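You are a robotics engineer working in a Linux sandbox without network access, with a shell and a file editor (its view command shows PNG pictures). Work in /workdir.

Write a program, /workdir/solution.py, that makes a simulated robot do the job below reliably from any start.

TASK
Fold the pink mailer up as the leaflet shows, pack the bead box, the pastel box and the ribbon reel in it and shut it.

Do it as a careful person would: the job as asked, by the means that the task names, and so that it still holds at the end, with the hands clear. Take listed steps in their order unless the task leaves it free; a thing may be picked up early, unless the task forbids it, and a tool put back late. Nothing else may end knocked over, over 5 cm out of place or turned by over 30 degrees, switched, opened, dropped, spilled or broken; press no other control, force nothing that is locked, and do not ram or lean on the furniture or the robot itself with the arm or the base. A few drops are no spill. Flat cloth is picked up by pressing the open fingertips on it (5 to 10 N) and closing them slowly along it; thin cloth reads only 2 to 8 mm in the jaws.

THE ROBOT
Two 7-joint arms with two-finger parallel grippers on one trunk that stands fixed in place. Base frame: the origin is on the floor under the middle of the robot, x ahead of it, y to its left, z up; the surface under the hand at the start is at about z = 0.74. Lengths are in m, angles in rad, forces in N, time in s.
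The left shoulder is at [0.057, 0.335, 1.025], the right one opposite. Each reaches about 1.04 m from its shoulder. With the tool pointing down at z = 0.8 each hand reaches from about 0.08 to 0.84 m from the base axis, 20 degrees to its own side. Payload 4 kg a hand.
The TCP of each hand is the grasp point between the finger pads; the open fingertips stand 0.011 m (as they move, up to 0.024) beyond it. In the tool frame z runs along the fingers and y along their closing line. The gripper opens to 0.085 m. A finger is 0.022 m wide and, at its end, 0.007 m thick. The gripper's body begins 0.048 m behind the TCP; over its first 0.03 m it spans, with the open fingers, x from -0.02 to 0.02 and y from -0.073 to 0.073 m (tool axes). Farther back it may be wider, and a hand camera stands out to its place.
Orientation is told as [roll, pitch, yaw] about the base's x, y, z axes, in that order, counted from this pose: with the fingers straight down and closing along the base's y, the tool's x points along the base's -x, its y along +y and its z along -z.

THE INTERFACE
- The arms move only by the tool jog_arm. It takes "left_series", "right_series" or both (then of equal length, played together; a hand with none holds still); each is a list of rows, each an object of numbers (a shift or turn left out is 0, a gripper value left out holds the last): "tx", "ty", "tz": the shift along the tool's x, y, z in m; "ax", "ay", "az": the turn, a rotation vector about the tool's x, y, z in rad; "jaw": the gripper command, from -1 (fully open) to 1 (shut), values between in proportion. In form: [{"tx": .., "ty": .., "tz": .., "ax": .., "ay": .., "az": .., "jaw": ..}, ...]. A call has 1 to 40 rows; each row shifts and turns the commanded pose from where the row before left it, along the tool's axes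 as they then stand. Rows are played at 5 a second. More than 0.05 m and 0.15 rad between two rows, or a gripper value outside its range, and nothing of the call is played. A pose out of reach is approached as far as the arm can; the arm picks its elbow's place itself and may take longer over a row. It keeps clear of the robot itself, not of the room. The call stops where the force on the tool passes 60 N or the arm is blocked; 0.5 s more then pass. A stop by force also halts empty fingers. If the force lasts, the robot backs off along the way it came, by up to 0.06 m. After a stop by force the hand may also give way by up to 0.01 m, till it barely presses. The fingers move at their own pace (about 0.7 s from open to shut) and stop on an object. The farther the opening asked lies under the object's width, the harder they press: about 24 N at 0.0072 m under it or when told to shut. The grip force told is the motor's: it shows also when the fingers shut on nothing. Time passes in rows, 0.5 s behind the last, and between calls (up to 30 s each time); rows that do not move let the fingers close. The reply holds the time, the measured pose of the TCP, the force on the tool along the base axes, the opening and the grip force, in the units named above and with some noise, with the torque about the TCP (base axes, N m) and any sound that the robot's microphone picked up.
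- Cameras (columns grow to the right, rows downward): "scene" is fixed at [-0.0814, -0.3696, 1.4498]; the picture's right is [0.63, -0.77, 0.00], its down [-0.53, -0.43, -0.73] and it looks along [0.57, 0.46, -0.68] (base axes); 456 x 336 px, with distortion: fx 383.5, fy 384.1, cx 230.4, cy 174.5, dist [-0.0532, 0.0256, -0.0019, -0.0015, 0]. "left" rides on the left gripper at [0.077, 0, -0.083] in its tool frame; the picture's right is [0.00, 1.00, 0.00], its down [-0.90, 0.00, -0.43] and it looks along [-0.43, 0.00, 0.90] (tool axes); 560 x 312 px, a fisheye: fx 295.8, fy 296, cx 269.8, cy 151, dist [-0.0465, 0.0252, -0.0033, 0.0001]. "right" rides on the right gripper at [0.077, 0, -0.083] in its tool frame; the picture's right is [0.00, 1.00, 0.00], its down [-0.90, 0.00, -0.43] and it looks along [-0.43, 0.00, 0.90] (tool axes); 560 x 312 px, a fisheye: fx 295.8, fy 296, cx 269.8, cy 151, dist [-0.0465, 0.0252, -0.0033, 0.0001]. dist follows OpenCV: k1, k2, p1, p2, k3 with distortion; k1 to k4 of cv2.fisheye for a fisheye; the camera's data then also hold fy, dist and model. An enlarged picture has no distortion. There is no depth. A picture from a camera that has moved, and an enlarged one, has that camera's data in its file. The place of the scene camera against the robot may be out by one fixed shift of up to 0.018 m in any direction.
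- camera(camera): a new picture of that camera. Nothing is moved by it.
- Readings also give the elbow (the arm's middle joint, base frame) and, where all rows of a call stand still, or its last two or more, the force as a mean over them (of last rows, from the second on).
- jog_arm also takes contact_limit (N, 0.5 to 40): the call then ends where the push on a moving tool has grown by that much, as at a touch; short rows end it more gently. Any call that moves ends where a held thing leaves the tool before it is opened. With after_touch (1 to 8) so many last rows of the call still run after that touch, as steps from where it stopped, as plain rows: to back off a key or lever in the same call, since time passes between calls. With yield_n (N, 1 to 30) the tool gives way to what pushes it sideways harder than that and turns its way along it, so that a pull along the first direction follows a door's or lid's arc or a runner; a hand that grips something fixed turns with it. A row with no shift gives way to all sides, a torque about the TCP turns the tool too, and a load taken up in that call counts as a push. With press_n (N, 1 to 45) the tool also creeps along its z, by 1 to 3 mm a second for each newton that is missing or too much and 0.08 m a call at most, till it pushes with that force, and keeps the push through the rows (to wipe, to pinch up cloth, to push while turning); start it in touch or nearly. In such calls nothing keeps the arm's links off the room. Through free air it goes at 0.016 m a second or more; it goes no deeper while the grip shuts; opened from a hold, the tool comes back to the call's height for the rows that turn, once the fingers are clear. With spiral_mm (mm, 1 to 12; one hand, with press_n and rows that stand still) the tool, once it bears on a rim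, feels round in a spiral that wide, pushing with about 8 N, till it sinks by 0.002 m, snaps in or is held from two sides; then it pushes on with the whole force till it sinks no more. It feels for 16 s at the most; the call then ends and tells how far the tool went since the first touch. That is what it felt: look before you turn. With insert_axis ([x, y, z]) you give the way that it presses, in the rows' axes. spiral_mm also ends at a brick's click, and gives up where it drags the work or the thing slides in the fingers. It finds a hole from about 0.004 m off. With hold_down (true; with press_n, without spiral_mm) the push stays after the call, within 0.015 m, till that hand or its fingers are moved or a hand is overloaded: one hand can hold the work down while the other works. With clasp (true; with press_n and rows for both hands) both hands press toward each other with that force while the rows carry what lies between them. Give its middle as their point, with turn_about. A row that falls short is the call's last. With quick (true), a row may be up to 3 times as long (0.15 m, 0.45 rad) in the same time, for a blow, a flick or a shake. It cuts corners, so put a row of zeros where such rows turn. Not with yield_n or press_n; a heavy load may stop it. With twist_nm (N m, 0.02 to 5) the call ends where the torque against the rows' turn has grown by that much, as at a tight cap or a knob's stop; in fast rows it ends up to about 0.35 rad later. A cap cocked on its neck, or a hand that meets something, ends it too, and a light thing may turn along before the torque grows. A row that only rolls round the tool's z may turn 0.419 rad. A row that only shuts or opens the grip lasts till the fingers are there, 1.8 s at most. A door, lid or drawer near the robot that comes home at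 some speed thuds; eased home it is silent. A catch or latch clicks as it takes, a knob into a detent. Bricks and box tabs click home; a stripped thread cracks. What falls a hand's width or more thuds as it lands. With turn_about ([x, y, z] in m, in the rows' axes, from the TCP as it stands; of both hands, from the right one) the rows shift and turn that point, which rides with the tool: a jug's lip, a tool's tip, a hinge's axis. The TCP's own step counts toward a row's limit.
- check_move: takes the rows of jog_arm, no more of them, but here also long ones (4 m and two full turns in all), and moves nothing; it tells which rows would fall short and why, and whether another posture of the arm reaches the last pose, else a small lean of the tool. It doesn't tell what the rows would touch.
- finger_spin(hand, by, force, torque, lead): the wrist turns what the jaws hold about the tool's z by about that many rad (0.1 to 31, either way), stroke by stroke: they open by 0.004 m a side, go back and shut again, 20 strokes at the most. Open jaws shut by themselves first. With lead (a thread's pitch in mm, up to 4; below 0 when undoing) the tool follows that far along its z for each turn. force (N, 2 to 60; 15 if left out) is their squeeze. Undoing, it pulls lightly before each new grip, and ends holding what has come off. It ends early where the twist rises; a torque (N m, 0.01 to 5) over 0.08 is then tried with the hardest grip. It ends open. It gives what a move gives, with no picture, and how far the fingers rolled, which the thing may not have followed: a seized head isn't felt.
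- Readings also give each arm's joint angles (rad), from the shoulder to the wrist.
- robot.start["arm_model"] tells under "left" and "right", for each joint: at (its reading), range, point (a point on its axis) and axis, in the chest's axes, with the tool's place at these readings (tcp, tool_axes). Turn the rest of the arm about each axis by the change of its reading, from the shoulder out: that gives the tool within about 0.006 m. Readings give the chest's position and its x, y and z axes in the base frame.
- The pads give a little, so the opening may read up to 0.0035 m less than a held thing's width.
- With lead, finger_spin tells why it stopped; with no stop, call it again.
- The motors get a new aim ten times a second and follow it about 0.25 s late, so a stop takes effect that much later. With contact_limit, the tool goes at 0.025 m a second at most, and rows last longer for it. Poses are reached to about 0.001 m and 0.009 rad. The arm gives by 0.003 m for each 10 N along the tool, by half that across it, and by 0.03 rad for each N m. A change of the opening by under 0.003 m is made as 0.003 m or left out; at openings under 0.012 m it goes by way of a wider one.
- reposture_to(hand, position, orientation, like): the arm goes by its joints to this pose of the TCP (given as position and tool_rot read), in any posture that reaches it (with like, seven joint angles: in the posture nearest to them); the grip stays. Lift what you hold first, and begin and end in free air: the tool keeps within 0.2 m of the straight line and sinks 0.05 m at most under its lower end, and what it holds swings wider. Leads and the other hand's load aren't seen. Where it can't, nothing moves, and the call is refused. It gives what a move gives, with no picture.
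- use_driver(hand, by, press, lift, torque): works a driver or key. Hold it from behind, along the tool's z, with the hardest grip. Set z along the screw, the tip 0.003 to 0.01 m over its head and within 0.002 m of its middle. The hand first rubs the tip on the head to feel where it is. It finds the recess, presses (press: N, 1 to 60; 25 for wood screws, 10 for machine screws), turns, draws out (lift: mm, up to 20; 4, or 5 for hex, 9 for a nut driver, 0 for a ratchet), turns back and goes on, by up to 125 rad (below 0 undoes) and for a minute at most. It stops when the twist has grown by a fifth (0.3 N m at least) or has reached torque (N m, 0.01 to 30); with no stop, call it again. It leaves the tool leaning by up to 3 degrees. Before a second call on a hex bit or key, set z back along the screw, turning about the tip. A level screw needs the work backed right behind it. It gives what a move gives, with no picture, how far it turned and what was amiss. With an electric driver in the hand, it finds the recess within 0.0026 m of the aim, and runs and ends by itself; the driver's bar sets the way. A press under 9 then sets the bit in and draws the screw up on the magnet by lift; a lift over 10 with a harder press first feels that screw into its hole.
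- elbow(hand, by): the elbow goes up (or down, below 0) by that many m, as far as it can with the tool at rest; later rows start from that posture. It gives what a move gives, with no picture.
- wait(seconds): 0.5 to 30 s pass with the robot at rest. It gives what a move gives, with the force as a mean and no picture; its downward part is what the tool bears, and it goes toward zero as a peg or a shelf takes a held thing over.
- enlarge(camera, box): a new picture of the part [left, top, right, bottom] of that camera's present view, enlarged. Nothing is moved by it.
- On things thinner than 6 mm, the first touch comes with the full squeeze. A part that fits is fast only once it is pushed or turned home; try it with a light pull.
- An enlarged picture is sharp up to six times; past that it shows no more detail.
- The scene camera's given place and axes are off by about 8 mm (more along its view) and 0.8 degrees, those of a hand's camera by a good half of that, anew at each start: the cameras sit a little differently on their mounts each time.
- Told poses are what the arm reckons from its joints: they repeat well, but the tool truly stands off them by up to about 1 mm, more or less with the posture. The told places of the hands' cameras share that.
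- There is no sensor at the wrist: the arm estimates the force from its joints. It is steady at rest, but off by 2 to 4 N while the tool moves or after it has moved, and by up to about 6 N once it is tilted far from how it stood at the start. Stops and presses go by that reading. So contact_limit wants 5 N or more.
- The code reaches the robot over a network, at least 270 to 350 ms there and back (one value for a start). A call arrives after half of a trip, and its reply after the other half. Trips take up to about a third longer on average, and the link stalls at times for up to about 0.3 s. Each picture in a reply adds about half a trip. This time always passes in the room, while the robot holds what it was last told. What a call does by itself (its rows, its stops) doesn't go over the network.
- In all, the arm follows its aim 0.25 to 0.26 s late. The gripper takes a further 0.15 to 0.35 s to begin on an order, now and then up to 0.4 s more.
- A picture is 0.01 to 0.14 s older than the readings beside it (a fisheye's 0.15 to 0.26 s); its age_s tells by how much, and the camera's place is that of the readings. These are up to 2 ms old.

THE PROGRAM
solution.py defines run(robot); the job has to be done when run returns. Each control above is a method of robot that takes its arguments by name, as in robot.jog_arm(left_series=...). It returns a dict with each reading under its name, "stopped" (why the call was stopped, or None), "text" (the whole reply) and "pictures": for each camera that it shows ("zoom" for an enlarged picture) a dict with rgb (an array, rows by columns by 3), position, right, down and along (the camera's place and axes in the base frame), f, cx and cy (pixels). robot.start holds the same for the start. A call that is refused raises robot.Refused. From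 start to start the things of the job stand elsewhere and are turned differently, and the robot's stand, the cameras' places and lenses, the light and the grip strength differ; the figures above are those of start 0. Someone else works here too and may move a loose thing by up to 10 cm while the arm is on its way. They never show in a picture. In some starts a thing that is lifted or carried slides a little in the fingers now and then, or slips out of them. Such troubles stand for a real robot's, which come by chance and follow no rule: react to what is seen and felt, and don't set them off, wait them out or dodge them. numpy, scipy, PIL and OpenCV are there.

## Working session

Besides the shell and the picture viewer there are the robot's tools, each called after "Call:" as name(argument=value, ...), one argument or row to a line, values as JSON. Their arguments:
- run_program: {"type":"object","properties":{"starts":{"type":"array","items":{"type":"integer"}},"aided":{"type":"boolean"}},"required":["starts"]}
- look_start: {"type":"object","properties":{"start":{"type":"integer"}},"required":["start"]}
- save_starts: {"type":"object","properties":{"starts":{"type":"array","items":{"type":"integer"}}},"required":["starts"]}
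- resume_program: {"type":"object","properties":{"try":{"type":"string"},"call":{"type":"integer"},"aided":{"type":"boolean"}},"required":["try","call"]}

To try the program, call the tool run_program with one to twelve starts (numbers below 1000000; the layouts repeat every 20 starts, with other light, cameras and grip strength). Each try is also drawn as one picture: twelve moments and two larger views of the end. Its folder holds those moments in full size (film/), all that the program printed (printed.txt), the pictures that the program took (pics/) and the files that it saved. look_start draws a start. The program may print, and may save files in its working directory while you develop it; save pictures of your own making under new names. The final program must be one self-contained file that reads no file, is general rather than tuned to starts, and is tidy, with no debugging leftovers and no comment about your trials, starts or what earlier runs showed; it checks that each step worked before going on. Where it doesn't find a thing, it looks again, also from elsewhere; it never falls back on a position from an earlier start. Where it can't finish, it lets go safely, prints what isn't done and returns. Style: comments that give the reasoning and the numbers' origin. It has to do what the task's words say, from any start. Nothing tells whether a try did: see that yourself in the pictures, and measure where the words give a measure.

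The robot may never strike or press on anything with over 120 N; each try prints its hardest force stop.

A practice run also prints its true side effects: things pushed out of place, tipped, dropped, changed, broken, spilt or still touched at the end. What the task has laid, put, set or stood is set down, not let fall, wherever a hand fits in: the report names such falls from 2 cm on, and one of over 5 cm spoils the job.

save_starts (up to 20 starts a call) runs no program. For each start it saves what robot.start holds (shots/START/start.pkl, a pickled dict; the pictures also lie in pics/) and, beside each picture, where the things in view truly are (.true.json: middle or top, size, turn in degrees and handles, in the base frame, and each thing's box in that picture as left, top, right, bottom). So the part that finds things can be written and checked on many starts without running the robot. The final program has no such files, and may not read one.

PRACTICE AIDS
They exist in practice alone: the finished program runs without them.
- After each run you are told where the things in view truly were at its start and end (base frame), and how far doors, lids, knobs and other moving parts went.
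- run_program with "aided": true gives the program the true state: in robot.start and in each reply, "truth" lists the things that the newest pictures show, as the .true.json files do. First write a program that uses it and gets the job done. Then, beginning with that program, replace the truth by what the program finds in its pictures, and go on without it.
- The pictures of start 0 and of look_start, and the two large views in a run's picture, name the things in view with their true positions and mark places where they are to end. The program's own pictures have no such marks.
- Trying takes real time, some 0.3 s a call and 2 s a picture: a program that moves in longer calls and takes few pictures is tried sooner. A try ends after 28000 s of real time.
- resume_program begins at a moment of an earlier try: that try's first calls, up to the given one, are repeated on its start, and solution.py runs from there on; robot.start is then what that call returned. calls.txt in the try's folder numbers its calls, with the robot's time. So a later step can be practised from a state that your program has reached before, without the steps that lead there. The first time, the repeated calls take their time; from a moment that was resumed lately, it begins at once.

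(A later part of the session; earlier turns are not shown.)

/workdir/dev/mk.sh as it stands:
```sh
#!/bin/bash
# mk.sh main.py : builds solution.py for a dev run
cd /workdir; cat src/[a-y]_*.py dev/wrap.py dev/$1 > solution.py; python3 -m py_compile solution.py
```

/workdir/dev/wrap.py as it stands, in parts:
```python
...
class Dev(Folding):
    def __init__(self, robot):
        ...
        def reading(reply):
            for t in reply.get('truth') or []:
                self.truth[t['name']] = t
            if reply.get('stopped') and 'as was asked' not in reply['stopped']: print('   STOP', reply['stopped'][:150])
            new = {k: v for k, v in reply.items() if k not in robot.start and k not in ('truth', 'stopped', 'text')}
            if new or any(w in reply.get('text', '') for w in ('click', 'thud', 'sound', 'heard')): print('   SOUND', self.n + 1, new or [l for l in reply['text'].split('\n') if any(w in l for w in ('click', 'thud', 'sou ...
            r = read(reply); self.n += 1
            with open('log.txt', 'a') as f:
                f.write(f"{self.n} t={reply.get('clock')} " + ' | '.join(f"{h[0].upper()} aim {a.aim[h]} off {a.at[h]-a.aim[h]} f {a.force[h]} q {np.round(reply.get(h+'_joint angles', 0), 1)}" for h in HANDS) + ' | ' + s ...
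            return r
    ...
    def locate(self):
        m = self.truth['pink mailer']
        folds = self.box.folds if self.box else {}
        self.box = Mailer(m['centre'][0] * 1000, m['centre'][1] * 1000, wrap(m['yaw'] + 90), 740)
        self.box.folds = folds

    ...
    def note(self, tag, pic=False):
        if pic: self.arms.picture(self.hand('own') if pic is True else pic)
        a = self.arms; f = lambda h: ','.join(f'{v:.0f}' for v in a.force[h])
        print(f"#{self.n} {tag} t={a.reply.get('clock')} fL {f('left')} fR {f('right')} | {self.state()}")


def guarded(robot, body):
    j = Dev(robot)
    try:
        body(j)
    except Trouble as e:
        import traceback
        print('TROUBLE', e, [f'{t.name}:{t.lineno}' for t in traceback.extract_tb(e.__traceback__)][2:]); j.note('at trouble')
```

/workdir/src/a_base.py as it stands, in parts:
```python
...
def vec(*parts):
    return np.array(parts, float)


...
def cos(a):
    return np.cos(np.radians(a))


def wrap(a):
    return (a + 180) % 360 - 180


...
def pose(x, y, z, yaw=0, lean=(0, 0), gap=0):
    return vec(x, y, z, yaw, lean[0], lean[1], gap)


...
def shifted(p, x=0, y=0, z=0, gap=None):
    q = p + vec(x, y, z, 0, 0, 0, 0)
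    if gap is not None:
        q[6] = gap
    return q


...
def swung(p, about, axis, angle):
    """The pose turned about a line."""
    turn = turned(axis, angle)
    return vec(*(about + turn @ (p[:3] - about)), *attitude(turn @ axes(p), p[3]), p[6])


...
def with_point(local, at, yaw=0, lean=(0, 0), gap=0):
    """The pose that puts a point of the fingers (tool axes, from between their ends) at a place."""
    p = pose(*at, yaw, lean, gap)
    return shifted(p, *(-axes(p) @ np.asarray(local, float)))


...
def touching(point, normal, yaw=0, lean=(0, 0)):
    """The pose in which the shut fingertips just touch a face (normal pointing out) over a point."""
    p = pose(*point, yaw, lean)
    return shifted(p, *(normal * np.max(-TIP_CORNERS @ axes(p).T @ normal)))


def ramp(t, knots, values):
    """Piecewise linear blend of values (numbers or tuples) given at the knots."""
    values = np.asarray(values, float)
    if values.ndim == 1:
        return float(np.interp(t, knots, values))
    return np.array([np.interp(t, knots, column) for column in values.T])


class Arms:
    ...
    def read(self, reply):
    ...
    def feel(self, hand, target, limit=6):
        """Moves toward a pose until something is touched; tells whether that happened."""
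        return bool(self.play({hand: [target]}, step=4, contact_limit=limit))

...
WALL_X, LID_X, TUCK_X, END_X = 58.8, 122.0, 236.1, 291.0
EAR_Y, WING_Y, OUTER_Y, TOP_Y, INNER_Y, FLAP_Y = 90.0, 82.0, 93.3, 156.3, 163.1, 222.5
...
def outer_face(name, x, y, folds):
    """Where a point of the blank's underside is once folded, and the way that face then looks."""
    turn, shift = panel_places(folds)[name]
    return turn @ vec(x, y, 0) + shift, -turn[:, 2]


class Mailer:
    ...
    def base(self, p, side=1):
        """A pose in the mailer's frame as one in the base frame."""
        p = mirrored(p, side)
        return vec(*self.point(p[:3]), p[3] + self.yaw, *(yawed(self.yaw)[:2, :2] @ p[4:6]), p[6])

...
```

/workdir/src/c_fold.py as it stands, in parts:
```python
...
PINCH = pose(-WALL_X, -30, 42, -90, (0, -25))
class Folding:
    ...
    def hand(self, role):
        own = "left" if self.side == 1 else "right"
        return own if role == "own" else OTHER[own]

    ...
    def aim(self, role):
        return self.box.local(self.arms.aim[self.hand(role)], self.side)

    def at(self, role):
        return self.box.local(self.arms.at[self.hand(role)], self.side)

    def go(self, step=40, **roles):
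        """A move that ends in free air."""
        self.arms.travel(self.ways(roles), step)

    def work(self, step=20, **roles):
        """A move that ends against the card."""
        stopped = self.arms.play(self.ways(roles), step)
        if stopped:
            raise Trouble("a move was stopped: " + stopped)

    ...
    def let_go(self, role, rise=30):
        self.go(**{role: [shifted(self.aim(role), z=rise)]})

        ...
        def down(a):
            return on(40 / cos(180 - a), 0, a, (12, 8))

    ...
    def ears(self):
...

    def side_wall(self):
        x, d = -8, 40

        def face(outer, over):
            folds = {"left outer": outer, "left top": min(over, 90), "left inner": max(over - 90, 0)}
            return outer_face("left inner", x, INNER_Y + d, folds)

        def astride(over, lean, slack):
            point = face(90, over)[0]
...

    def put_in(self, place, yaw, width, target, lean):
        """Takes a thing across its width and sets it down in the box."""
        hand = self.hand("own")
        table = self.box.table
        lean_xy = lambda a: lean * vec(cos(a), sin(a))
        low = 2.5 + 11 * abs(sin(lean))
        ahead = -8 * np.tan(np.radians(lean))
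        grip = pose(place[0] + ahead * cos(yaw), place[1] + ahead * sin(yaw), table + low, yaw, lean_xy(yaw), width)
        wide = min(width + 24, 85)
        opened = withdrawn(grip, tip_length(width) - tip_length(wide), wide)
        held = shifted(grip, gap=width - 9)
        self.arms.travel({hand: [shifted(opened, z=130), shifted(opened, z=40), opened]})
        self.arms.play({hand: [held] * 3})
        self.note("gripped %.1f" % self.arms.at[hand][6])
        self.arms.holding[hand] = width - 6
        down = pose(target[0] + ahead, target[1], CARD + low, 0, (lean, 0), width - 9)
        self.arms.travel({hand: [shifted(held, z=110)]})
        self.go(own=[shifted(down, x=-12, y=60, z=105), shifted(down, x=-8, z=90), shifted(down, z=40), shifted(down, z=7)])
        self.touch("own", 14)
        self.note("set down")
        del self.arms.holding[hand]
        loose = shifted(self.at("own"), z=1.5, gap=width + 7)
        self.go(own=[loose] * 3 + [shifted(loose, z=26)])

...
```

Call:
run_program(
  starts=[11,31],
  aided=true,
)

```text
start 11: the program ran to its end; ended at 312 s after 155 calls; force stops 1, the hardest at 77 N; side effects: none; picture: runs/027_start11/film.png
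truly, at the start (base frame, m): pink mailer middle [0.406, 0.041, 0.741], turned -82.0 degrees; bead box middle [0.427, -0.313, 0.749], turned 42.0 degrees; pink mailer inside top [0.41, 0.041, 0.743], turned -82.0 degrees; pastel box middle [0.556, 0.334, 0.748], turned -3.0 degrees; ribbon reel middle [0.589, -0.267, 0.749], turned 51.0 degrees; pink mailer left back ear middle [0.479, 0.168, 0.741], turned to 0.0 degrees (shut 90.0, open 0.0); pink mailer left lid wing middle [0.57, 0.169, 0.741], turned to 0.0 degrees (shut 90.0, open 0.0); pink mailer left outer wall middle [0.389, 0.165, 0.741], turned to -0.0 degrees (shut 90.0, open 0.0); pink mailer left wall top middle [0.385, 0.199, 0.741], turned to 0.0 degrees (shut 90.0, open 0.0); pink mailer left inner wall middle [0.38, 0.233, 0.741], turned to 0.0 degrees (shut 90.0, open 0.0); pink mailer back wall middle [0.495, 0.053, 0.741], turned to -0.0 degrees (shut 90.0, open 0.0); pink mailer lid middle [0.584, 0.064, 0.741], turned to -0.0 degrees (shut 90.0, open 0.0); pink mailer tuck flap middle [0.668, 0.076, 0.741], turned to -0.0 degrees (shut 90.0, open 0.0); pink mailer right inner wall middle [0.431, -0.152, 0.741], turned to 0.0 degrees (shut 90.0, open 0.0); pink mailer left front ear middle [0.302, 0.144, 0.741], turned to -0.0 degrees (shut 90.0, open 0.0); pink mailer right wall top middle [0.427, -0.118, 0.741], turned to 0.0 degrees (shut 90.0, open 0.0)
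truly, at the end (base frame, m): pink mailer middle [0.529, 0.233, 0.779], turned -145.0 degrees; bead box middle [0.498, 0.182, 0.802], turned -23.0 degrees; pink mailer inside top [0.532, 0.23, 0.779], turned -145.0 degrees; pastel box middle [0.549, 0.332, 0.748], turned -3.0 degrees; ribbon reel middle [0.48, -0.016, 0.749], turned 50.0 degrees; pink mailer left outer wall middle [0.612, 0.286, 0.783], turned to 89.5 degrees (shut 90.0, open 0.0); pink mailer left inner wall middle [0.607, 0.282, 0.786], turned to 95.6 degrees (shut 90.0, open 0.0); pink mailer left wall top middle [0.619, 0.286, 0.815], turned to 83.7 degrees (shut 90.0, open 0.0); pink mailer front wall middle [0.506, 0.285, 0.815], turned to 87.8 degrees (shut 90.0, open 0.0); pink mailer left lid wing middle [0.672, 0.258, 0.858], turned to 1.4 degrees (shut 90.0, open 0.0); pink mailer back wall middle [0.572, 0.183, 0.801], turned to 85.7 degrees (shut 90.0, open 0.0); pink mailer lid middle [0.59, 0.2, 0.886], turned to 20.6 degrees (shut 90.0, open 0.0); pink mailer right front ear middle [0.447, 0.212, 0.837], turned to 83.8 degrees (shut 90.0, open 0.0); pink mailer tuck flap middle [0.6, 0.224, 0.966], turned to 0.5 degrees (shut 90.0, open 0.0); pink mailer right back ear middle [0.484, 0.153, 0.83], turned to 81.6 degrees (shut 90.0, open 0.0); pink mailer right outer wall middle [0.444, 0.17, 0.831], turned to 43.3 degrees (shut 90.0, open 0.0)
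truly, parts that move: pink mailer left back ear turns from 90 (shut) to 0 (open) degrees: 0 at the start, -28.2 to 157.5 on the way, 89.5 at the end; pink mailer left lid wing turns from 90 (shut) to 0 (open) degrees: 0 at the start, 0 to 1.6 on the way, 1.4 at the end; pink mailer left outer wall turns from 90 (shut) to 0 (open) degrees: -0 at the start, -0 to 90.5 on the way, 89.5 at the end; pink mailer left wall top turns from 90 (shut) to 0 (open) degrees: 0 at the start, 0 to 89.8 on the way, 83.7 at the end; pink mailer left inner wall turns from 90 (shut) to 0 (open) degrees: 0 at the start, 0 to 109.9 on the way, 95.6 at the end; pink mailer back wall turns from 90 (shut) to 0 (open) degrees: -0 at the start, -0 to 148.3 on the way, 85.7 at the end; pink mailer lid turns from 90 (shut) to 0 (open) degrees: -0 at the start, -0.1 to 22.6 on the way, 20.6 at the end; pink mailer tuck flap turns from 90 (shut) to 0 (open) degrees: -0 at the start, -0 to 1.3 on the way, 0.5 at the end
 tool's z of": [6.283, -1.745]}
   SOUND 144 {"right joints allow a turn about the tool's z of": [6.283, -1.396]}
   SOUND 145 {'taken': ''}
#145 bead box t=None fL 1,0,3 fR 0,2,4 | M 452,2,0 y0 t0 | BW88 FW88 LWT85 RWT42
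{'name': 'bead box', 'centre': [0.477, 0.048, 0.752], 'size': [0.056, 0.042, 0.018], 'yaw': 1.0, 'tilt': 0, 'foot_top_z': [0.743, 0.761]}
   SOUND 146 {"right joints allow a turn about the tool's z of": [6.283, -1.222]}
   SOUND 147 {'left_mean force': [0.94, 0.27, 1.83], 'right_mean force': [0.3, 0.15, 0.86], "right joints allow a turn about the tool's z of": [6.283, -1.222]}
#147 gripped 50.0 t=294.1 fL 1,0,2 fR 0,0,1 | M 452,2,0 y0 t0 | BW88 FW88 LWT85 RWT42
   SOUND 148 {"right joints allow a turn about the tool's z of": [6.283, -1.047]}
   SOUND 149 {"right joints allow a turn about the tool's z of": [6.283, -1.745]}
   SOUND 150 {"right joints allow a turn about the tool's z of": [6.283, -1.745], 'stopped in row 4 (right hand)': "the force on the tool changed by as much as was asked; the commanded pose now lies on the row's line, as far along as the tool got"}
#150 set down t=301.2 fL -1,1,2 fR 0,-0,2 | M 454,249,63 y-8 t41 | BW85 FW88 LLW2 LWT84 LID22 RLW4 RWT42
   SOUND 151 {"right joints allow a turn about the tool's z of": [6.283, -1.745]}
   SOUND 152 {"right joints allow a turn about the tool's z of": [6.283, -1.396]}
   SOUND 153 {'taken': ''}
#153 ribbon reel t=None fL -0,1,3 fR -1,2,2 | M 464,239,53 y-13 t35 | BW85 FW88 LWT84 LID21 RLW4 RWT42
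{'name': 'ribbon reel', 'centre': [0.48, -0.016, 0.749], 'size': [0.05, 0.05, 0.018], 'yaw': 50.0, 'tilt': 0, 'foot_top_z': [0.74, 0.758]}
   SOUND 154 {"left joints allow a turn about the tool's z of": [2.269, -5.585]}
   STOP stopped in row 1 (left hand): the force on the tool passed its limit at 77 N (the readings are from after the stop); the commanded pose is now the mea
   SOUND 155 {"left joints allow a turn about the tool's z of": [2.269, -5.585], 'stops so far': '1, the hardest at 77 N', 'stopped in row 1 (left hand)': 'the force on the tool passed its limit at 77 N (the readings are from after the stop); the commanded pose is now the measured one'}
TROUBLE a move was stopped: stopped in row 1 (left hand): the force on the tool passed its limit at 77 N (the readings are from after the stop); the commanded pose is now the measured one ['goods:753', 'put_in:590', 'travel:217']
#155 at trouble t=311.7 fL 5,6,31 fR -1,1,2 | M 529,233,36 y-55 t16 | BW86 FW88 LWT84 LID21 RLW4 RWT42

start 31: the program ran to its end; ended at 364 s after 172 calls; force stops 0; side effects: order box front is still touched; picture: runs/027_start31/film.png
truly, at the start (base frame, m): pink mailer middle [0.406, 0.041, 0.741], turned -82.0 degrees; bead box middle [0.427, -0.313, 0.749], turned 42.0 degrees; pink mailer inside top [0.41, 0.041, 0.743], turned -82.0 degrees; pastel box middle [0.556, 0.334, 0.748], turned -3.0 degrees; ribbon reel middle [0.589, -0.267, 0.749], turned 51.0 degrees; pink mailer left back ear middle [0.479, 0.168, 0.741], turned to 0.0 degrees (shut 90.0, open 0.0); pink mailer left lid wing middle [0.57, 0.169, 0.741], turned to 0.0 degrees (shut 90.0, open 0.0); pink mailer left wall top middle [0.385, 0.199, 0.741], turned to 0.0 degrees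 (shut 90.0, open 0.0); pink mailer left inner wall middle [0.38, 0.233, 0.741], turned to 0.0 degrees (shut 90.0, open 0.0); pink mailer left outer wall middle [0.389, 0.165, 0.741], turned to -0.0 degrees (shut 90.0, open 0.0); pink mailer right inner wall middle [0.431, -0.152, 0.741], turned to 0.0 degrees (shut 90.0, open 0.0); pink mailer right wall top middle [0.427, -0.118, 0.741], turned to 0.0 degrees (shut 90.0, open 0.0); pink mailer back wall middle [0.495, 0.053, 0.741], turned to -0.0 degrees (shut 90.0, open 0.0); pink mailer right back ear middle [0.509, -0.063, 0.741], turned to 0.0 degrees (shut 90.0, open 0.0); pink mailer right outer wall middle [0.422, -0.083, 0.741], turned to -0.0 degrees (shut 90.0, open 0.0); pink mailer lid middle [0.584, 0.064, 0.741], turned to -0.0 degrees (shut 90.0, open 0.0)
truly, at the end (base frame, m): pink mailer middle [0.336, -0.093, 0.741], turned -48.0 degrees; bead box middle [0.312, -0.035, 0.752], turned 44.0 degrees; pink mailer inside top [0.339, -0.09, 0.743], turned -48.0 degrees; pastel box middle [0.431, 0.096, 0.748], turned -90.0 degrees; ribbon reel middle [0.365, -0.083, 0.752], turned 87.0 degrees; pink mailer front wall middle [0.292, -0.132, 0.773], turned to 89.9 degrees (shut 90.0, open 0.0); pink mailer right front ear middle [0.375, -0.212, 0.772], turned to 18.9 degrees (shut 90.0, open 0.0); pink mailer right back ear middle [0.431, -0.134, 0.778], turned to 81.7 degrees (shut 90.0, open 0.0); pink mailer right outer wall middle [0.42, -0.186, 0.743], turned to 2.6 degrees (shut 90.0, open 0.0); pink mailer back wall middle [0.388, -0.047, 0.772], turned to 72.3 degrees (shut 90.0, open 0.0); pink mailer left front ear middle [0.25, -0.046, 0.772], turned to 83.6 degrees (shut 90.0, open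 0.0); pink mailer right wall top middle [0.442, -0.211, 0.747], turned to 40.8 degrees (shut 90.0, open 0.0); pink mailer right inner wall middle [0.45, -0.22, 0.779], turned to 28.6 degrees (shut 90.0, open 0.0); pink mailer left lid wing middle [0.324, 0.037, 0.86], turned to 8.1 degrees (shut 90.0, open 0.0); pink mailer lid middle [0.397, -0.039, 0.859], turned to 14.7 degrees (shut 90.0, open 0.0); pink mailer right lid wing middle [0.467, -0.118, 0.86], turned to 0.7 degrees (shut 90.0, open 0.0)
truly, parts that move: pink mailer left back ear turns from 90 (shut) to 0 (open) degrees: 0 at the start, -50.1 to 157.7 on the way, 80.4 at the end; pink mailer left lid wing turns from 90 (shut) to 0 (open) degrees: 0 at the start, 0 to 11.4 on the way, 8.1 at the end; pink mailer left wall top turns from 90 (shut) to 0 (open) degrees: 0 at the start, -2.2 to 0.2 on the way, 0 at the end; pink mailer left inner wall turns from 90 (shut) to 0 (open) degrees: 0 at the start, -1.7 to 0.3 on the way, -0.1 at the end; pink mailer left outer wall turns from 90 (shut) to 0 (open) degrees: -0 at the start, -5.8 to 14.5 on the way, 1.2 at the end; pink mailer right inner wall turns from 90 (shut) to 0 (open) degrees: 0 at the start, 0 to 68.4 on the way, 28.6 at the end; pink mailer right wall top turns from 90 (shut) to 0 (open) degrees: 0 at the start, 0 to 97.9 on the way, 40.8 at the end; pink mailer back wall turns from 90 (shut) to 0 (open) degrees: -0 at the start, -0 to 154 on the way, 72.3 at the end
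 SOUND 158 {"left joints allow a turn about the tool's z of": [2.269, -5.585]}
   SOUND 159 {"left joints allow a turn about the tool's z of": [2.269, -5.585]}
   SOUND 160 {"left joints allow a turn about the tool's z of": [1.571, -6.283]}
   SOUND 161 {"left joints allow a turn about the tool's z of": [1.571, -6.283], 'stopped in row 4 (left hand)': "the force on the tool changed by as much as was asked; the commanded pose now lies on the row's line, as far along as the tool got"}
#161 set down t=341.5 fL 0,1,0 fR -1,-1,1 | M 313,-77,15 y24 t14 | BW61 FW82 LLW5 LID18 RWT41
   SOUND 162 {"left joints allow a turn about the tool's z of": [1.571, -6.283]}
   SOUND 163 {"left joints allow a turn about the tool's z of": [1.571, -6.283]}
   SOUND 164 {"left joints allow a turn about the tool's z of": [1.222, -6.283]}
   SOUND 165 {'taken': ''}
#165 pastel box t=None fL -1,1,1 fR -0,-1,1 | M 336,-93,1 y42 t0 | BW60 FW82 LLW8 LID15 RWT41
{'name': 'pastel box', 'centre': [0.431, 0.096, 0.748], 'size': [0.07, 0.04, 0.017], 'yaw': -90.0, 'tilt': 0, 'foot_top_z': [0.74, 0.757]}
   SOUND 166 {"left joints allow a turn about the tool's z of": [4.189, -3.316], "right joints allow a turn about the tool's z of": [6.283, -1.396]}
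   SOUND 167 {"right joints allow a turn about the tool's z of": [6.283, -2.269]}
   SOUND 168 {"right joints allow a turn about the tool's z of": [6.283, -2.269]}
   SOUND 169 {'left hand out of reach, approached as far as the arm can': 'row 5 (row 5: joint 4 at its end (1 is at the shoulder); short by 0.002 m and 0.07 rad)', "left joints allow a turn about the tool's z of": [4.363, -2.443]}
   SOUND 170 {'left hand out of reach, approached as far as the arm can': 'row 1 (row 1: joint 4 at its end (1 is at the shoulder); short by 0.026 m and 0.0 rad)', "left joints allow a turn about the tool's z of": [4.363, -2.443]}
   SOUND 171 {'left hand out of reach, approached as far as the arm can': 'row 1 (row 1: joint 4 at its end (1 is at the shoulder); short by 0.003 m and 0.07 rad)', "left joints allow a turn about the tool's z of": [4.363, -2.443]}
   SOUND 172 {'left hand out of reach, approached as far as the arm can': 'row 1 (row 1: joint 4 at its end (1 is at the shoulder); short by 0.003 m and 0.07 rad)', "left joints allow a turn about the tool's z of": [4.363, -2.443]}
TROUBLE a pose is out of reach ['rest:759', 'tuck:621', 'go:368', 'travel:221']
#172 at trouble t=364.0 fL -2,2,0 fR -2,-3,4 | M 336,-93,0 y42 t0 | BW72 FW90 LLW8 LID15 RWT41
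```

```bash
cd /workdir; for s in 11 31; do grep -v -E "^   SOUND" runs/027_start$s/printed.txt | sed -n '8,200p' | grep -v -E "#[0-9]+ (105|115|125|145|155|165|short|front ear in)" | cut -c1-190 | head -48; echo; done; grep -h SOUND runs/027_start*/printed.txt | grep -o -E "['\"][a-z][^:]{3,60}['\"]:" | sort | uniq -c
```

```text
#25 lifted t=65.5 fL 1,1,2 fR 0,-1,-0 | M 416,-6,110 y1 t30 | FW73
#26 under t=67.2 fL 1,1,1 fR 1,-1,0 | M 417,-8,109 y0 t30 | FW74
#27 lowered t=69.4 fL 1,1,2 fR -0,2,2 | M 418,2,12 y1 t10 | BW3 FW100 LID2
#29 released t=75.4 fL 1,2,2 fR -0,0,1 | M 417,1,11 y1 t11 | BW2 FW81 LID2
#32 held t=80.1 fL 1,2,0 fR -0,-4,20 | M 419,0,0 y0 t0 | BW13 FW81 LID10
#33 100 t=83.2 fL 3,0,1 fR -0,-3,20 | M 419,0,0 y0 t0 | BW93 FW81 LID9
#41 149 t=99.6 fL 3,1,15 fR -1,-3,19 | M 418,-1,0 y0 t0 | BW141 FW81 LBE-7 LID2 RBE-7
#48 held t=None fL 2,1,13 fR -1,-3,19 | M 418,-1,0 y0 t0 | BW148 FW81 LBE-28 LID2 RBE-28
#51 back wall t=117.2 fL 1,1,2 fR -0,0,2 | M 418,-1,1 y0 t0 | BW88 FW81 LBE-12 RBE-12
#55 carried t=124.8 fL 0,0,2 fR -1,-0,2 | M 451,0,1 y0 t0 | BW84 FW90 LBE-12 RBE-12
#57 back ear in t=132.0 fL -0,1,2 fR -0,1,2 | M 451,0,1 y0 t0 | BW79 FW90 LBE158 RBE-12
#58 back ear t=134.2 fL -0,1,2 fR -0,-0,3 | M 450,0,1 y0 t0 | BW79 FW90 LBE81 RBE-12
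#61 front ear t=143.4 fL 2,-0,2 fR 1,-0,0 | M 450,0,1 y0 t0 | BW79 FW90 LBE81 LFE84 RBE-12
#62 left ears t=145.4 fL 1,-0,3 fR -1,1,-0 | M 451,0,0 y0 t0 | BW79 FW82 LBE81 LFE84 RBE-12
#67 back ear in t=161.7 fL 2,1,1 fR 0,-0,1 | M 452,1,1 y0 t0 | BW79 FW90 LBE81 LFE84 RBE157
#68 back ear t=163.9 fL 2,0,1 fR -0,-0,1 | M 451,0,1 y0 t0 | BW79 FW90 LBE81 LFE84 RBE84
#71 front ear t=173.1 fL 1,1,2 fR -1,0,2 | M 451,0,1 y0 t0 | BW79 FW90 LBE81 LFE84 RBE84 RFE84
#73 rolled t=176.7 fL 1,-0,3 fR -1,1,3 | M 451,4,25 y0 t14 | BW79 FW87 LBE80 LFE83 LOW13 RBE84 RFE84
#75 under t=179.4 fL 1,1,3 fR -2,-1,1 | M 452,0,1 y0 t0 | BW79 FW87 LBE80 LFE83 RBE84 RFE84 RIW7 ROW18 RWT8
#77 up t=None fL -1,1,2 fR -2,-2,1 | M 452,0,1 y0 t0 | BW79 FW87 LBE80 LFE83 RBE88 RFE89 RIW5 ROW85 RWT6
#79 40 t=None fL -1,3,2 fR -1,-0,2 | M 452,1,1 y0 t0 | BW79 FW87 LBE80 LFE83 RBE91 RFE90 RIW14 ROW90 RWT25
#81 95 t=None fL 1,1,2 fR 1,1,3 | M 452,0,1 y0 t0 | BW80 FW87 LBE80 LFE83 RBE96 RFE90 RIW24 ROW90 RWT71
#86 135 t=None fL 2,-0,1 fR 0,-0,4 | M 452,0,1 y0 t0 | BW81 FW87 LBE80 LFE83 RBE90 RFE89 RIW60 ROW88 RWT74
#91 175 t=None fL 1,-1,2 fR 1,3,4 | M 452,0,1 y0 t0 | BW82 FW87 LBE80 LFE83 RBE90 RFE90 RIW102 ROW90 RWT72
#93 shut t=None fL 1,1,3 fR 0,0,-1 | M 452,0,1 y0 t0 | BW83 FW87 LBE80 LFE83 RBE90 RFE90 RIW111 ROW90 RWT69
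#95 side t=None fL 1,1,2 fR -1,1,1 | M 452,0,1 y0 t0 | BW83 FW87 LBE80 LFE83 RBE84 RFE84 RIW62 ROW51 RWT42
#98 pressed t=213.2 fL 0,2,2 fR 1,0,5 | M 451,2,1 y0 t0 | BW83 FW87 LBE80 LFE83 RBE90 RFE84 RIW71 ROW38 RWT51
#100 side t=None fL 0,2,2 fR 0,1,1 | M 451,2,1 y0 t0 | BW83 FW87 LBE80 LFE83 RBE84 RFE84 RIW62 ROW41 RWT42
#106 rolled t=227.1 fL 0,1,3 fR -1,3,2 | M 452,-2,24 y0 t15 | BW81 FW87 LBE80 LFE83 RBE83 RFE84 RIW62 ROW41 RWT42
#108 under t=229.8 fL 2,1,2 fR -1,-0,2 | M 453,1,1 y0 t0 | BW81 FW87 LBE80 LFE83 LIW7 LOW17 LWT8 RBE83 RFE84 RIW62 ROW41 RWT42
#110 up t=None fL 3,2,2 fR -1,-0,4 | M 453,1,1 y0 t0 | BW81 FW87 LBE88 LFE89 LIW5 LOW84 LWT5 RBE83 RFE84 RIW62 ROW41 RWT42
#112 40 t=None fL 2,3,3 fR -0,-1,4 | M 453,0,1 y0 t0 | BW81 FW87 LBE90 LFE90 LIW12 LOW90 LWT25 RBE83 RFE84 RIW62 ROW41 RWT42
#114 95 t=None fL 1,0,3 fR -0,1,3 | M 453,1,0 y0 t0 | BW82 FW87 LBE95 LFE90 LIW21 LOW90 LWT75 RBE83 RFE84 RIW62 ROW41 RWT42
#119 135 t=None fL 2,-1,3 fR 0,2,4 | M 453,1,1 y0 t0 | BW83 FW87 LBE89 LFE89 LIW48 LOW88 LWT86 RBE83 RFE84 RIW62 ROW41 RWT42
#124 175 t=None fL -1,-2,5 fR 0,4,4 | M 452,3,0 y0 t0 | BW84 FW87 LBE89 LFE89 LIW92 LOW89 LWT78 RBE83 RFE84 RIW61 ROW41 RWT42
#126 shut t=None fL 0,-2,4 fR 1,3,2 | M 452,2,1 y0 t0 | BW84 FW87 LBE90 LFE90 LIW110 LOW90 LWT70 RBE83 RFE84 RIW61 ROW41 RWT42
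#128 side t=None fL 0,1,1 fR 1,-1,3 | M 452,2,1 y0 t0 | BW84 FW87 LBE90 LFE90 LIW104 LOW90 LWT75 RBE83 RFE84 RIW61 ROW41 RWT42
#130 pressed t=262.2 fL -0,1,3 fR 1,-2,3 | M 452,1,1 y0 t0 | BW84 FW87 LBE90 LFE90 LIW94 LOW90 LWT85 RBE83 RFE84 RIW61 ROW41 RWT42
#132 side t=None fL 1,1,2 fR 1,-2,3 | M 452,2,1 y0 t0 | BW84 FW87 LBE90 LFE90 LIW94 LOW90 LWT85 RBE83 RFE84 RIW61 ROW41 RWT42
#136 gripped 42.1 t=274.1 fL 2,-0,1 fR -1,-0,2 | M 452,2,0 y0 t0 | BW84 FW87 LWT85 RWT42
#139 set down t=280.6 fL 1,0,2 fR 0,0,2 | M 452,2,0 y0 t0 | BW88 FW88 LWT85 RWT42
#145 bead box t=None fL 1,0,3 fR 0,2,4 | M 452,2,0 y0 t0 | BW88 FW88 LWT85 RWT42
{'name': 'bead box', 'centre': [0.477, 0.048, 0.752], 'size': [0.056, 0.042, 0.018], 'yaw': 1.0, 'tilt': 0, 'foot_top_z': [0.743, 0.761]}
#147 gripped 50.0 t=294.1 fL 1,0,2 fR 0,0,1 | M 452,2,0 y0 t0 | BW88 FW88 LWT85 RWT42
#150 set down t=301.2 fL -1,1,2 fR 0,-0,2 | M 454,249,63 y-8 t41 | BW85 FW88 LLW2 LWT84 LID22 RLW4 RWT42
#153 ribbon reel t=None fL -0,1,3 fR -1,2,2 | M 464,239,53 y-13 t35 | BW85 FW88 LWT84 LID21 RLW4 RWT42
{'name': 'ribbon reel', 'centre': [0.48, -0.016, 0.749], 'size': [0.05, 0.05, 0.018], 'yaw': 50.0, 'tilt': 0, 'foot_top_z': [0.74, 0.758]}
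   STOP stopped in row 1 (left hand): the force on the tool passed its limit at 77 N (the readings are from after the stop); the commanded pose is now the mea

#25 lifted t=67.0 fL -1,1,-0 fR 0,1,-1 | M 421,-6,110 y1 t30 | FW73
#26 under t=69.2 fL -1,2,0 fR -0,-0,-1 | M 422,-7,109 y0 t29 | FW73
#27 lowered t=71.5 fL -0,2,-0 fR -0,-1,2 | M 423,3,12 y1 t10 | BW3 FW100 LID2
#29 released t=77.5 fL -0,1,0 fR -1,-1,2 | M 422,2,12 y1 t11 | BW2 FW82 LID2
#32 held t=82.3 fL -0,1,-1 fR 1,-2,17 | M 424,1,0 y0 t0 | BW14 FW82 LID10
#33 100 t=85.4 fL -1,-0,1 fR 1,-2,19 | M 424,1,0 y0 t0 | BW93 FW82 LID10
#41 149 t=103.1 fL 2,2,17 fR -2,-2,20 | M 424,1,0 y0 t0 | BW142 FW82 LBE-8 LID2 RBE-9
#48 held t=None fL -1,-1,12 fR -2,-2,20 | M 424,1,0 y0 t0 | BW154 FW79 LBE-50 RBE-50
#51 back wall t=122.4 fL -0,2,-0 fR -0,-1,-1 | M 424,1,1 y0 t0 | BW92 FW78 LBE-23 RBE-23
#55 carried t=130.4 fL -1,1,-0 fR -2,0,0 | M 451,-1,1 y0 t0 | BW88 FW90 LBE-23 RBE-23
#57 back ear in t=137.9 fL -2,2,-1 fR -1,-1,0 | M 452,-1,1 y0 t0 | BW81 FW90 LBE158 RBE-23
#58 back ear t=140.2 fL -1,2,1 fR -2,0,0 | M 451,0,1 y0 t0 | BW80 FW90 LBE81 RBE-23
#61 front ear t=149.7 fL -1,1,-1 fR -1,-1,0 | M 451,0,1 y0 t0 | BW82 FW90 LBE81 LFE85 RBE-23
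#62 left ears t=151.8 fL -1,1,-0 fR 0,-1,-1 | M 451,0,0 y0 t0 | BW82 FW82 LBE81 LFE85 RBE-23
#67 back ear in t=167.4 fL -0,2,-0 fR -2,-2,-0 | M 452,0,1 y0 t0 | BW82 FW90 LBE81 LFE85 RBE160
#68 back ear t=169.7 fL -1,2,-0 fR -2,0,0 | M 451,0,1 y0 t0 | BW82 FW90 LBE81 LFE85 RBE82
#71 front ear t=179.2 fL -1,1,-0 fR -1,1,-0 | M 451,0,1 y0 t0 | BW82 FW90 LBE81 LFE85 RBE82 RFE84
#73 rolled t=183.2 fL -2,1,2 fR -1,0,2 | M 451,4,24 y0 t15 | BW82 FW87 LBE81 LFE84 LOW14 RBE82 RFE84
#75 under t=186.2 fL -1,4,4 fR -1,-2,1 | M 451,0,1 y0 t0 | BW82 FW87 LBE81 LFE84 RBE82 RFE84 RIW7 ROW18 RWT8
#77 up t=None fL -2,2,6 fR -2,-2,1 | M 451,0,1 y0 t0 | BW82 FW87 LBE81 LFE84 RBE88 RFE89 RIW5 ROW84 RWT6
#79 40 t=None fL -1,1,3 fR -2,-3,2 | M 451,1,0 y0 t0 | BW82 FW87 LBE81 LFE84 RBE90 RFE90 RIW13 ROW90 RWT26
#81 95 t=None fL -1,3,4 fR -0,-0,5 | M 451,0,0 y0 t0 | BW83 FW87 LBE81 LFE84 RBE90 RFE90 RIW24 ROW90 RWT72
#86 135 t=None fL -1,-0,4 fR 0,1,3 | M 450,-1,0 y0 t0 | BW85 FW87 LBE81 LFE84 RBE90 RFE90 RIW38 ROW90 RWT94
#91 175 t=None fL -1,-2,3 fR -2,6,4 | M 450,-2,0 y0 t0 | BW86 FW87 LBE81 LFE84 RBE89 RFE89 RIW66 ROW89 RWT96
#93 shut t=None fL -2,-4,2 fR -1,5,0 | M 451,-3,1 y0 t0 | BW86 FW87 LBE81 LFE84 RBE89 RFE89 RIW68 ROW89 RWT94
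#95 side t=None fL -0,2,3 fR -0,-0,-1 | M 452,0,0 y0 t0 | BW86 FW87 LBE81 LFE84 RBE83 RFE84 RIW40 ROW51 RWT57
#98 pressed t=222.8 fL -0,5,2 fR -1,-5,4 | M 451,4,1 y0 t0 | BW86 FW87 LBE81 LFE84 RBE82 RFE84 RIW32 ROW33 RWT88
#101 side t=None fL -1,2,2 fR -1,-1,-2 | M 452,1,2 y0 t1 | BW86 FW87 LBE81 LFE84 RBE87 RFE88 RIW12 ROW75 RWT20
#108 rolled t=241.2 fL -1,-0,1 fR -1,-0,1 | M 454,84,14 y0 t6 | BW82 FW84 LBE81 LFE84 LIW-2 LOW-6 LWT-2 RBE82 RIW29 ROW2 RWT41
#110 under t=244.2 fL -1,2,-0 fR -2,-6,13 | M 456,93,1 y0 t0 | BW82 FW87 LBE81 LFE84 RBE82 RIW29 ROW2 RWT41
#112 up t=None fL -1,1,-1 fR -1,-6,12 | M 456,94,1 y0 t0 | BW82 FW87 LBE81 LFE84 RBE82 RIW29 ROW2 RWT41
#114 40 t=None fL -1,2,0 fR -1,-6,13 | M 456,94,1 y0 t0 | BW82 FW87 LBE81 LFE84 RBE82 RIW29 ROW2 RWT41
#116 95 t=None fL -1,1,0 fR -1,-5,13 | M 456,94,1 y0 t0 | BW82 FW87 LBE81 LFE84 RBE82 RIW29 ROW2 RWT41
#121 135 t=None fL -1,1,1 fR -1,-5,12 | M 456,94,1 y0 t0 | BW82 FW87 LBE81 LFE84 RBE82 RIW29 ROW2 RWT41
#126 175 t=None fL -0,1,0 fR -1,-4,12 | M 456,94,1 y0 t0 | BW82 FW86 LBE81 LFE84 RBE82 RIW29 ROW2 RWT41
#128 shut t=None fL -0,2,0 fR -1,-4,12 | M 456,94,1 y0 t0 | BW82 FW86 LBE81 LFE84 RBE82 RIW29 ROW2 RWT41
#130 side t=None fL -2,2,0 fR -1,-4,13 | M 457,95,1 y0 t0 | BW82 FW86 LBE81 LFE84 RBE82 RIW29 ROW2 RWT41
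#132 pressed t=281.0 fL -1,0,1 fR -1,-4,12 | M 457,95,1 y0 t0 | BW82 FW86 LBE81 LFE84 RBE82 RIW29 ROW2 RWT41
#134 side t=None fL -0,2,-1 fR -1,-4,12 | M 457,95,1 y0 t0 | BW82 FW86 LBE81 LFE84 RBE82 RIW29 ROW2 RWT41
#138 gripped 41.9 t=293.5 fL -1,1,0 fR -1,-1,0 | M 457,95,0 y0 t0 | BW82 FW82 RWT41
#141 set down t=300.6 fL -2,0,0 fR -0,-2,2 | M 457,95,0 y0 t0 | BW82 FW82 RWT41
#147 bead box t=None fL -1,1,0 fR -0,-1,1 | M 457,95,0 y0 t0 | BW82 FW82 RWT41
{'name': 'bead box', 'centre': [0.483, 0.141, 0.752], 'size': [0.056, 0.042, 0.018], 'yaw': 1.0, 'tilt': 0, 'foot_top_z': [0.743, 0.761]}
#149 gripped 50.2 t=315.4 fL -0,0,0 fR -0,-0,-0 | M 457,95,0 y0 t0 | BW82 FW82 RWT41
#152 set down t=322.1 fL -0,1,-0 fR -1,-1,1 | M 457,95,0 y0 t0 | BW82 FW82 RWT41
#155 ribbon reel t=None fL -0,2,0 fR 0,0,1 | M 457,95,0 y0 t0 | BW82 FW82 RWT41
{'name': 'ribbon reel', 'centre': [0.486, 0.078, 0.752], 'size': [0.05, 0.05, 0.018], 'yaw': 50.0, 'tilt': 0, 'foot_top_z': [0.743, 0.761]}
#157 gripped 70.0 t=332.8 fL -1,1,0 fR -0,-0,1 | M 457,95,0 y0 t0 | BW82 FW82 RWT41

    131 "left joints allow a turn about the tool's z of":
    168 "right joints allow a turn about the tool's z of":
      1 'click, click', 'stopped in row 6 (left hand)':
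      1 'heard':
      4 'left hand out of reach, approached as far as the arm can':
     27 'left_mean force':
     27 'right_mean force':
     44 'right_still pressing with':
      1 'stopped in row 1 (left hand)':
      2 'stopped in row 4 (left hand)':
      5 'stopped in row 4 (right hand)':
      2 'stopped in row 5 (left hand)':
      3 'stopped in row 5 (right hand)':
      1 'stopped in row 6 (left hand)':
      5 'stopped in row 6 (right hand)':
      1 'stopped in row 7 (right hand)':
      1 'stops so far':
     39 'taken':
```

```bash
cd /workdir; for s in 027_start31 027_start11 026_start11; do echo $s; grep -E "^(8[3-9]|9[0-5]) " runs/$s/log.txt | sed -E 's/L aim .* \| R aim/R/; s/q \[[^]]*\]//; s/M [^|]*\|//; s/LBE[0-9]+ LFE[0-9]+//' | grep -v t=None| cut -c1-200; done; ls runs/027_start31/pics | head -40
```

```text
027_start31
83 t=201.5 R [443.  -72.7 782.8   0.    0.  -14.9  47.8] off [-0.2 -0.4  0.2  0.  -0.1 -0.2  0.7] f [-0.4 -0.3  3. ]  |  BW84 FW87  RBE90 RFE90 RIW26 ROW90 RWT88
84 t=203.3 R [443.  -74.3 778.1   0.    0.  -12.3  43.9] off [ 0.2  0.4 -0.1  0.1  0.   0.1 -1.7] f [-1.6  0.7  2.8]  |  BW84 FW87  RBE90 RFE90 RIW33 ROW90 RWT91
85 t=204.8 R [443.  -76.5 774.    0.    0.   -9.7  39.2] off [ 0.1  0.2  0.9  0.1 -0.3  0.   0.7] f [0.1 0.7 3. ]  |  BW85 FW87  RBE90 RFE90 RIW38 ROW90 RWT94
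87 t=206.9 R [443.  -79.1 770.5   0.    0.   -7.1  33.7] off [-0.  -0.   0.7  0.1  0.   0.   0.6] f [-1.9  1.8  2.3]  |  BW86 FW87  RBE89 RFE90 RIW45 ROW89 RWT97
88 t=208.5 R [443.  -82.  767.8   0.    0.   -4.6  27.7] off [ 0.4  0.3  0.5  0.  -0.   0.2  0. ] f [-0.4  1.3  2.8]  |  BW86 FW87  RBE89 RFE90 RIW54 ROW89 RWT98
89 t=210.1 R [443.  -85.2 765.9   0.    0.   -2.   21.1] off [-0.5  0.4  0.3  0.  -0.2  0.1  1. ] f [-0.3  3.5  2.4]  |  BW86 FW87  RBE89 RFE89 RIW63 ROW89 RWT98
90 t=211.7 R [443.  -88.7 764.5   0.    0.   -2.   14.3] off [-0.1  3.3  1.3  0.1 -0.2 -0.3  7.2] f [-1.5  6.4  4.3]  |  BW86 FW87  RBE89 RFE89 RIW66 ROW89 RWT96
92 t=213.9 R [443. -90. 767.   0.   0.   0.   0.] off [ 0.2  3.3  0.1  0.  -0.  -0.7 21.1] f [-0.9  5.1  0.3]  |  BW86 FW87  RBE89 RFE89 RIW68 ROW89 RWT94
94 t=217.3 R [443. -90. 837.   0.   0.   0.  30.] off [-0.1 -0.4 -0.3 -0.1 -0.1  0.2 -0.3] f [-0.1 -0.4 -0.9]  |  BW86 FW87  RBE83 RFE84 RIW40 ROW51 RWT57
027_start11
83 t=194.1 R [443.  -72.7 782.8   0.    0.  -14.9  47.8] off [-0.1  0.4  0.4  0.3  0.2 -0.2  0.1] f [-1.2  0.5  4.4]  |  BW81 FW87  RBE95 RFE90 RIW41 ROW90 RWT74
84 t=195.3 R [443.  -74.3 778.1   0.    0.  -12.3  43.9] off [ 0.2  0.3  1.   0.3  0.3 -0.2 -0. ] f [-1.5  1.3  5.2]  |  BW81 FW87  RBE92 RFE89 RIW50 ROW89 RWT74
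85 t=196.8 R [443.  -76.5 774.    0.    0.   -9.7  39.2] off [ 0.2 -0.   1.2 -0.2  0.  -0.1 -0. ] f [ 0.4 -0.2  4.2]  |  BW81 FW87  RBE90 RFE89 RIW60 ROW88 RWT74
87 t=198.7 R [443.  -79.1 770.5   0.    0.   -7.1  33.7] off [ 0.6  0.3  0.7 -0.1 -0.   0.   0.9] f [-0.8  0.   2.8]  |  BW81 FW87  RBE89 RFE89 RIW72 ROW88 RWT72
88 t=200.2 R [443.  -82.  767.8   0.    0.   -4.6  27.7] off [ 0.4  0.3  1.3 -0.2  0.2 -0.1  0. ] f [ 0.8 -0.5  3.6]  |  BW82 FW87  RBE89 RFE89 RIW81 ROW88 RWT72
89 t=201.6 R [443.  -85.2 765.9   0.    0.   -2.   21.1] off [ 0.1 -0.6  0.1 -0.   0.2  0.1 -2.7] f [1.4 0.5 2.3]  |  BW82 FW87  RBE89 RFE89 RIW96 ROW89 RWT72
90 t=203.1 R [443.  -88.7 764.5   0.    0.   -2.   14.3] off [ 0.   0.2  0.2 -0.   0.2 -0.  -0.6] f [1.4 2.9 3.8]  |  BW82 FW87  RBE90 RFE90 RIW102 ROW90 RWT72
92 t=205.6 R [443. -90. 767.   0.   0.   0.   0.] off [ 0.3 -0.1 -0.5  0.   0.2 -0.   9.4] f [ 0.3  0.2 -0.8]  |  BW83 FW87  RBE90 RFE90 RIW111 ROW90 RWT69
94 t=208.6 R [443. -90. 837.   0.   0.   0.  30.] off [ 0.4 -0.2  0.2 -0.1  0.1 -0.   0.2] f [-0.7  1.1  0.8]  |  BW83 FW87  RBE84 RFE84 RIW62 ROW51 RWT42
026_start11
83 t=189.9 R [443.  -68.6 788.    0.    0.  -17.4  50.7] off [ 0.2  0.1  0.9 -0.2 -0.2  0.2  0.1] f [-1.   1.6  2. ]  |  FW87  RFE90 RIW9 ROW89 RWT93
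84 t=191.6 R [443.  -69.7 782.8   0.    0.  -14.9  47.8] off [-0.4  0.4  0.4 -0.2  0.3 -0.   0.1] f [-0.3  2.5  4. ]  |  FW87  RFE90 RIW12 ROW90 RWT99
85 t=193.3 R [443.  -71.3 778.1   0.    0.  -12.3  43.9] off [ 0.   0.1  0.6 -0.1  0.2 -0.1  1.5] f [-0.4  2.7  4.1]  |  FW87  RFE90 RIW21 ROW90 RWT99
86 t=194.7 R [443.  -73.5 774.    0.    0.   -9.7  39.2] off [-0.2  0.2  0.5 -0.1 -0.1 -0.1 -0. ] f [0.3 3.3 4.5]  |  FW87  RFE90 RIW31 ROW90 RWT100
88 t=196.6 R [443.  -76.1 770.5   0.    0.   -7.1  33.7] off [ 0.   0.2  0.4 -0.1 -0.  -0.1 -0.2] f [-0.1  2.8  2.6]  |  FW87  RFE90 RIW42 ROW90 RWT99
89 t=198.1 R [443.  -79.  767.8   0.    0.   -4.6  27.7] off [-0.1  0.3  1.1 -0.1 -0.  -0.   0.4] f [0.  2.6 2.4]  |  FW87  RFE90 RIW51 ROW90 RWT99
90 t=199.6 R [443.  -82.2 765.9   0.    0.   -2.   21.1] off [-0.1  0.3  0.9 -0.1 -0.  -0.4  0.1] f [-0.1  0.5  3.8]  |  FW87  RFE89 RIW67 ROW89 RWT95
91 t=201.1 R [443.  -85.7 764.5   0.    0.   -2.   14.3] off [-0.7  1.7  1.7  0.  -0.  -0.6  6.2] f [-1.6  2.3  4. ]  |  FW87  RFE89 RIW73 ROW89 RWT91
93 t=203.6 R [443. -87. 767.   0.   0.   0.   0.] off [-0.2 -0.6  1.8 -0.1  0.2  0.2  9.4] f [-1.   1.4  3.9]  |  FW87  RFE90 RIW110 ROW90 RWT70
95 t=206.6 R [443. -87. 837.   0.   0.   0.  30.] off [-0.  -0.1 -0.1 -0.1  0.1  0.1 -0.1] f [0.5 1.3 1. ]  |  FW87  RFE90 RIW100 ROW90 RWT80
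000_left.json
000_left.png
000_right.json
000_right.png
000_scene.json
000_scene.png
065_left.json
065_left.png
102_right.json
102_right.png
104_right.json
104_right.png
106_right.json
106_right.png
112_right.json
112_right.png
117_right.json
117_right.png
120_right.json
120_right.png
122_right.json
122_right.png
129_right.json
129_right.png
141_left.json
141_left.png
143_left.json
143_left.png
146_left.json
146_left.png
151_left.json
151_left.png
157_left.json
157_left.png
159_left.json
159_left.png
161_left.json
161_left.png
165_left.json
165_left.png
```

```bash
cd /workdir
python3 - <<'E'
s=open('dev/wrap.py').read()
i=s.index("            new = {k"); j=s.index("            r = read(reply)")
s=s[:i]+"            if reply.get('heard'): print('   HEARD', self.n + 1, reply['heard'])\n"+s[j:]
open('dev/wrap.py','w').write(s)
s=open('src/c_fold.py').read()
i=s.index('    def side_wall(self):'); j=s.index('    def put_in(')
s=s[:i]+'''    def side_wall(self, resume=False):
        x = -8

        def face(outer, over, reach=40):
            folds = {"left outer": outer, "left top": min(over, 90), "left inner": max(over - 90, 0)}
            return outer_face("left inner", x, INNER_Y + reach, folds)

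        def astride(over, lean, slack, reach=40):
            point = face(90, over, reach)[0]
            gap = (OUTER_Y + 2 + slack - point[1]) / cos(lean)
            return with_point((0, -gap / 2, 0), point, 0, (0, lean), gap)

        def astride_shut(z, gap):
            return pose(x, 90, z, gap=gap)

        grip = swung(PINCH, vec(-WALL_X, 0, 0), (0, -1, 0), 3)
        under = pose(x, 192, 27, 15, (0, 56))
        if not resume:
            self.go(own=[shifted(under, y=55, z=60), shifted(under, y=55)])
            self.work(other=[swung(grip, vec(0, -OUTER_Y, 0), (1, 0, 0), 15)])
            self.work(own=[under])
            self.work(other=[grip])
            self.note("under")
            self.work(own=[touching(*face(a, 0), 15 - a / 6, (0, ramp(a, (30, 60, 90), (56, 52, 40)))) for a in range(30, 91, 10)], step=15)
            self.work(own=[touching(*face(90, a), 0, (0, 40 - a / 4)) for a in (10, 20, 30, 40)], step=8)
            self.work(own=[astride(55, 26, 8)] * 3 + [astride(a, 22, s) for a, s in ((65, 10), (75, 9), (85, 6), (95, 2))], step=6)
            self.note("95", True)
        for a in range(105, 176, 10):
            reach = ramp(a, (95, 145, 175), (40, 48, 32))
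            self.work(own=[astride(a, ramp(a, (95, 165), (20, 2)), 0.5, reach)] * 2, step=3)
            if a > 140: self.note("%d gap %.1f" % (a, self.at("own")[6]))
        self.work(own=[astride_shut(z, 0) for z in (33, 34, 35, 36, 37)], step=3)
        self.note("shut gap %.1f" % self.at("own")[6])
        self.work(own=[astride_shut(28, 0)], step=2)
        self.note("dragged")
        self.work(own=[astride_shut(19, 0)], step=2)
        self.note("dragged")
        self.work(own=[astride_shut(18, 13)] * 3 + [astride_shut(12, 13)], step=2)
        self.note("eased")
        self.go(own=[astride_shut(12, 30)] * 3 + [astride_shut(80, 30)] + [astride_shut(77, 0)] * 3)
        self.note("side", True)
        self.arms.feel(self.hand("own"), self.box.base(astride_shut(55, 0), self.side), 15)
        self.note("pressed")
        self.let_go("own", 60)

'''+s[j:]
s=s.replace("self.go(own=[shifted(down, x=-12, y=60, z=105), shifted(down, x=-8, z=90)","self.go(own=[pose(-15, 215, 120, 0, (lean, 0), down[6]), pose(0, 70, 110, 0, (lean, 0), down[6]), shifted(down, x=-8, z=90)")
open('src/c_fold.py','w').write(s)
E
cat > dev/m2.py <<'E'
WIND = dict(left=90, right=0)
def body(j):
    j.locate(); j.box.x, j.box.y, j.box.yaw = 451, 0, 0; j.note('start'); j.side = -1; j.box.folds = dict(front=82, back=85)
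    j.arms.aim['left'][6] = 0
    j.side_wall(True)
def run(robot): guarded(robot, body)
E
dev/mk.sh m2.py
```

```text
(no output)
```

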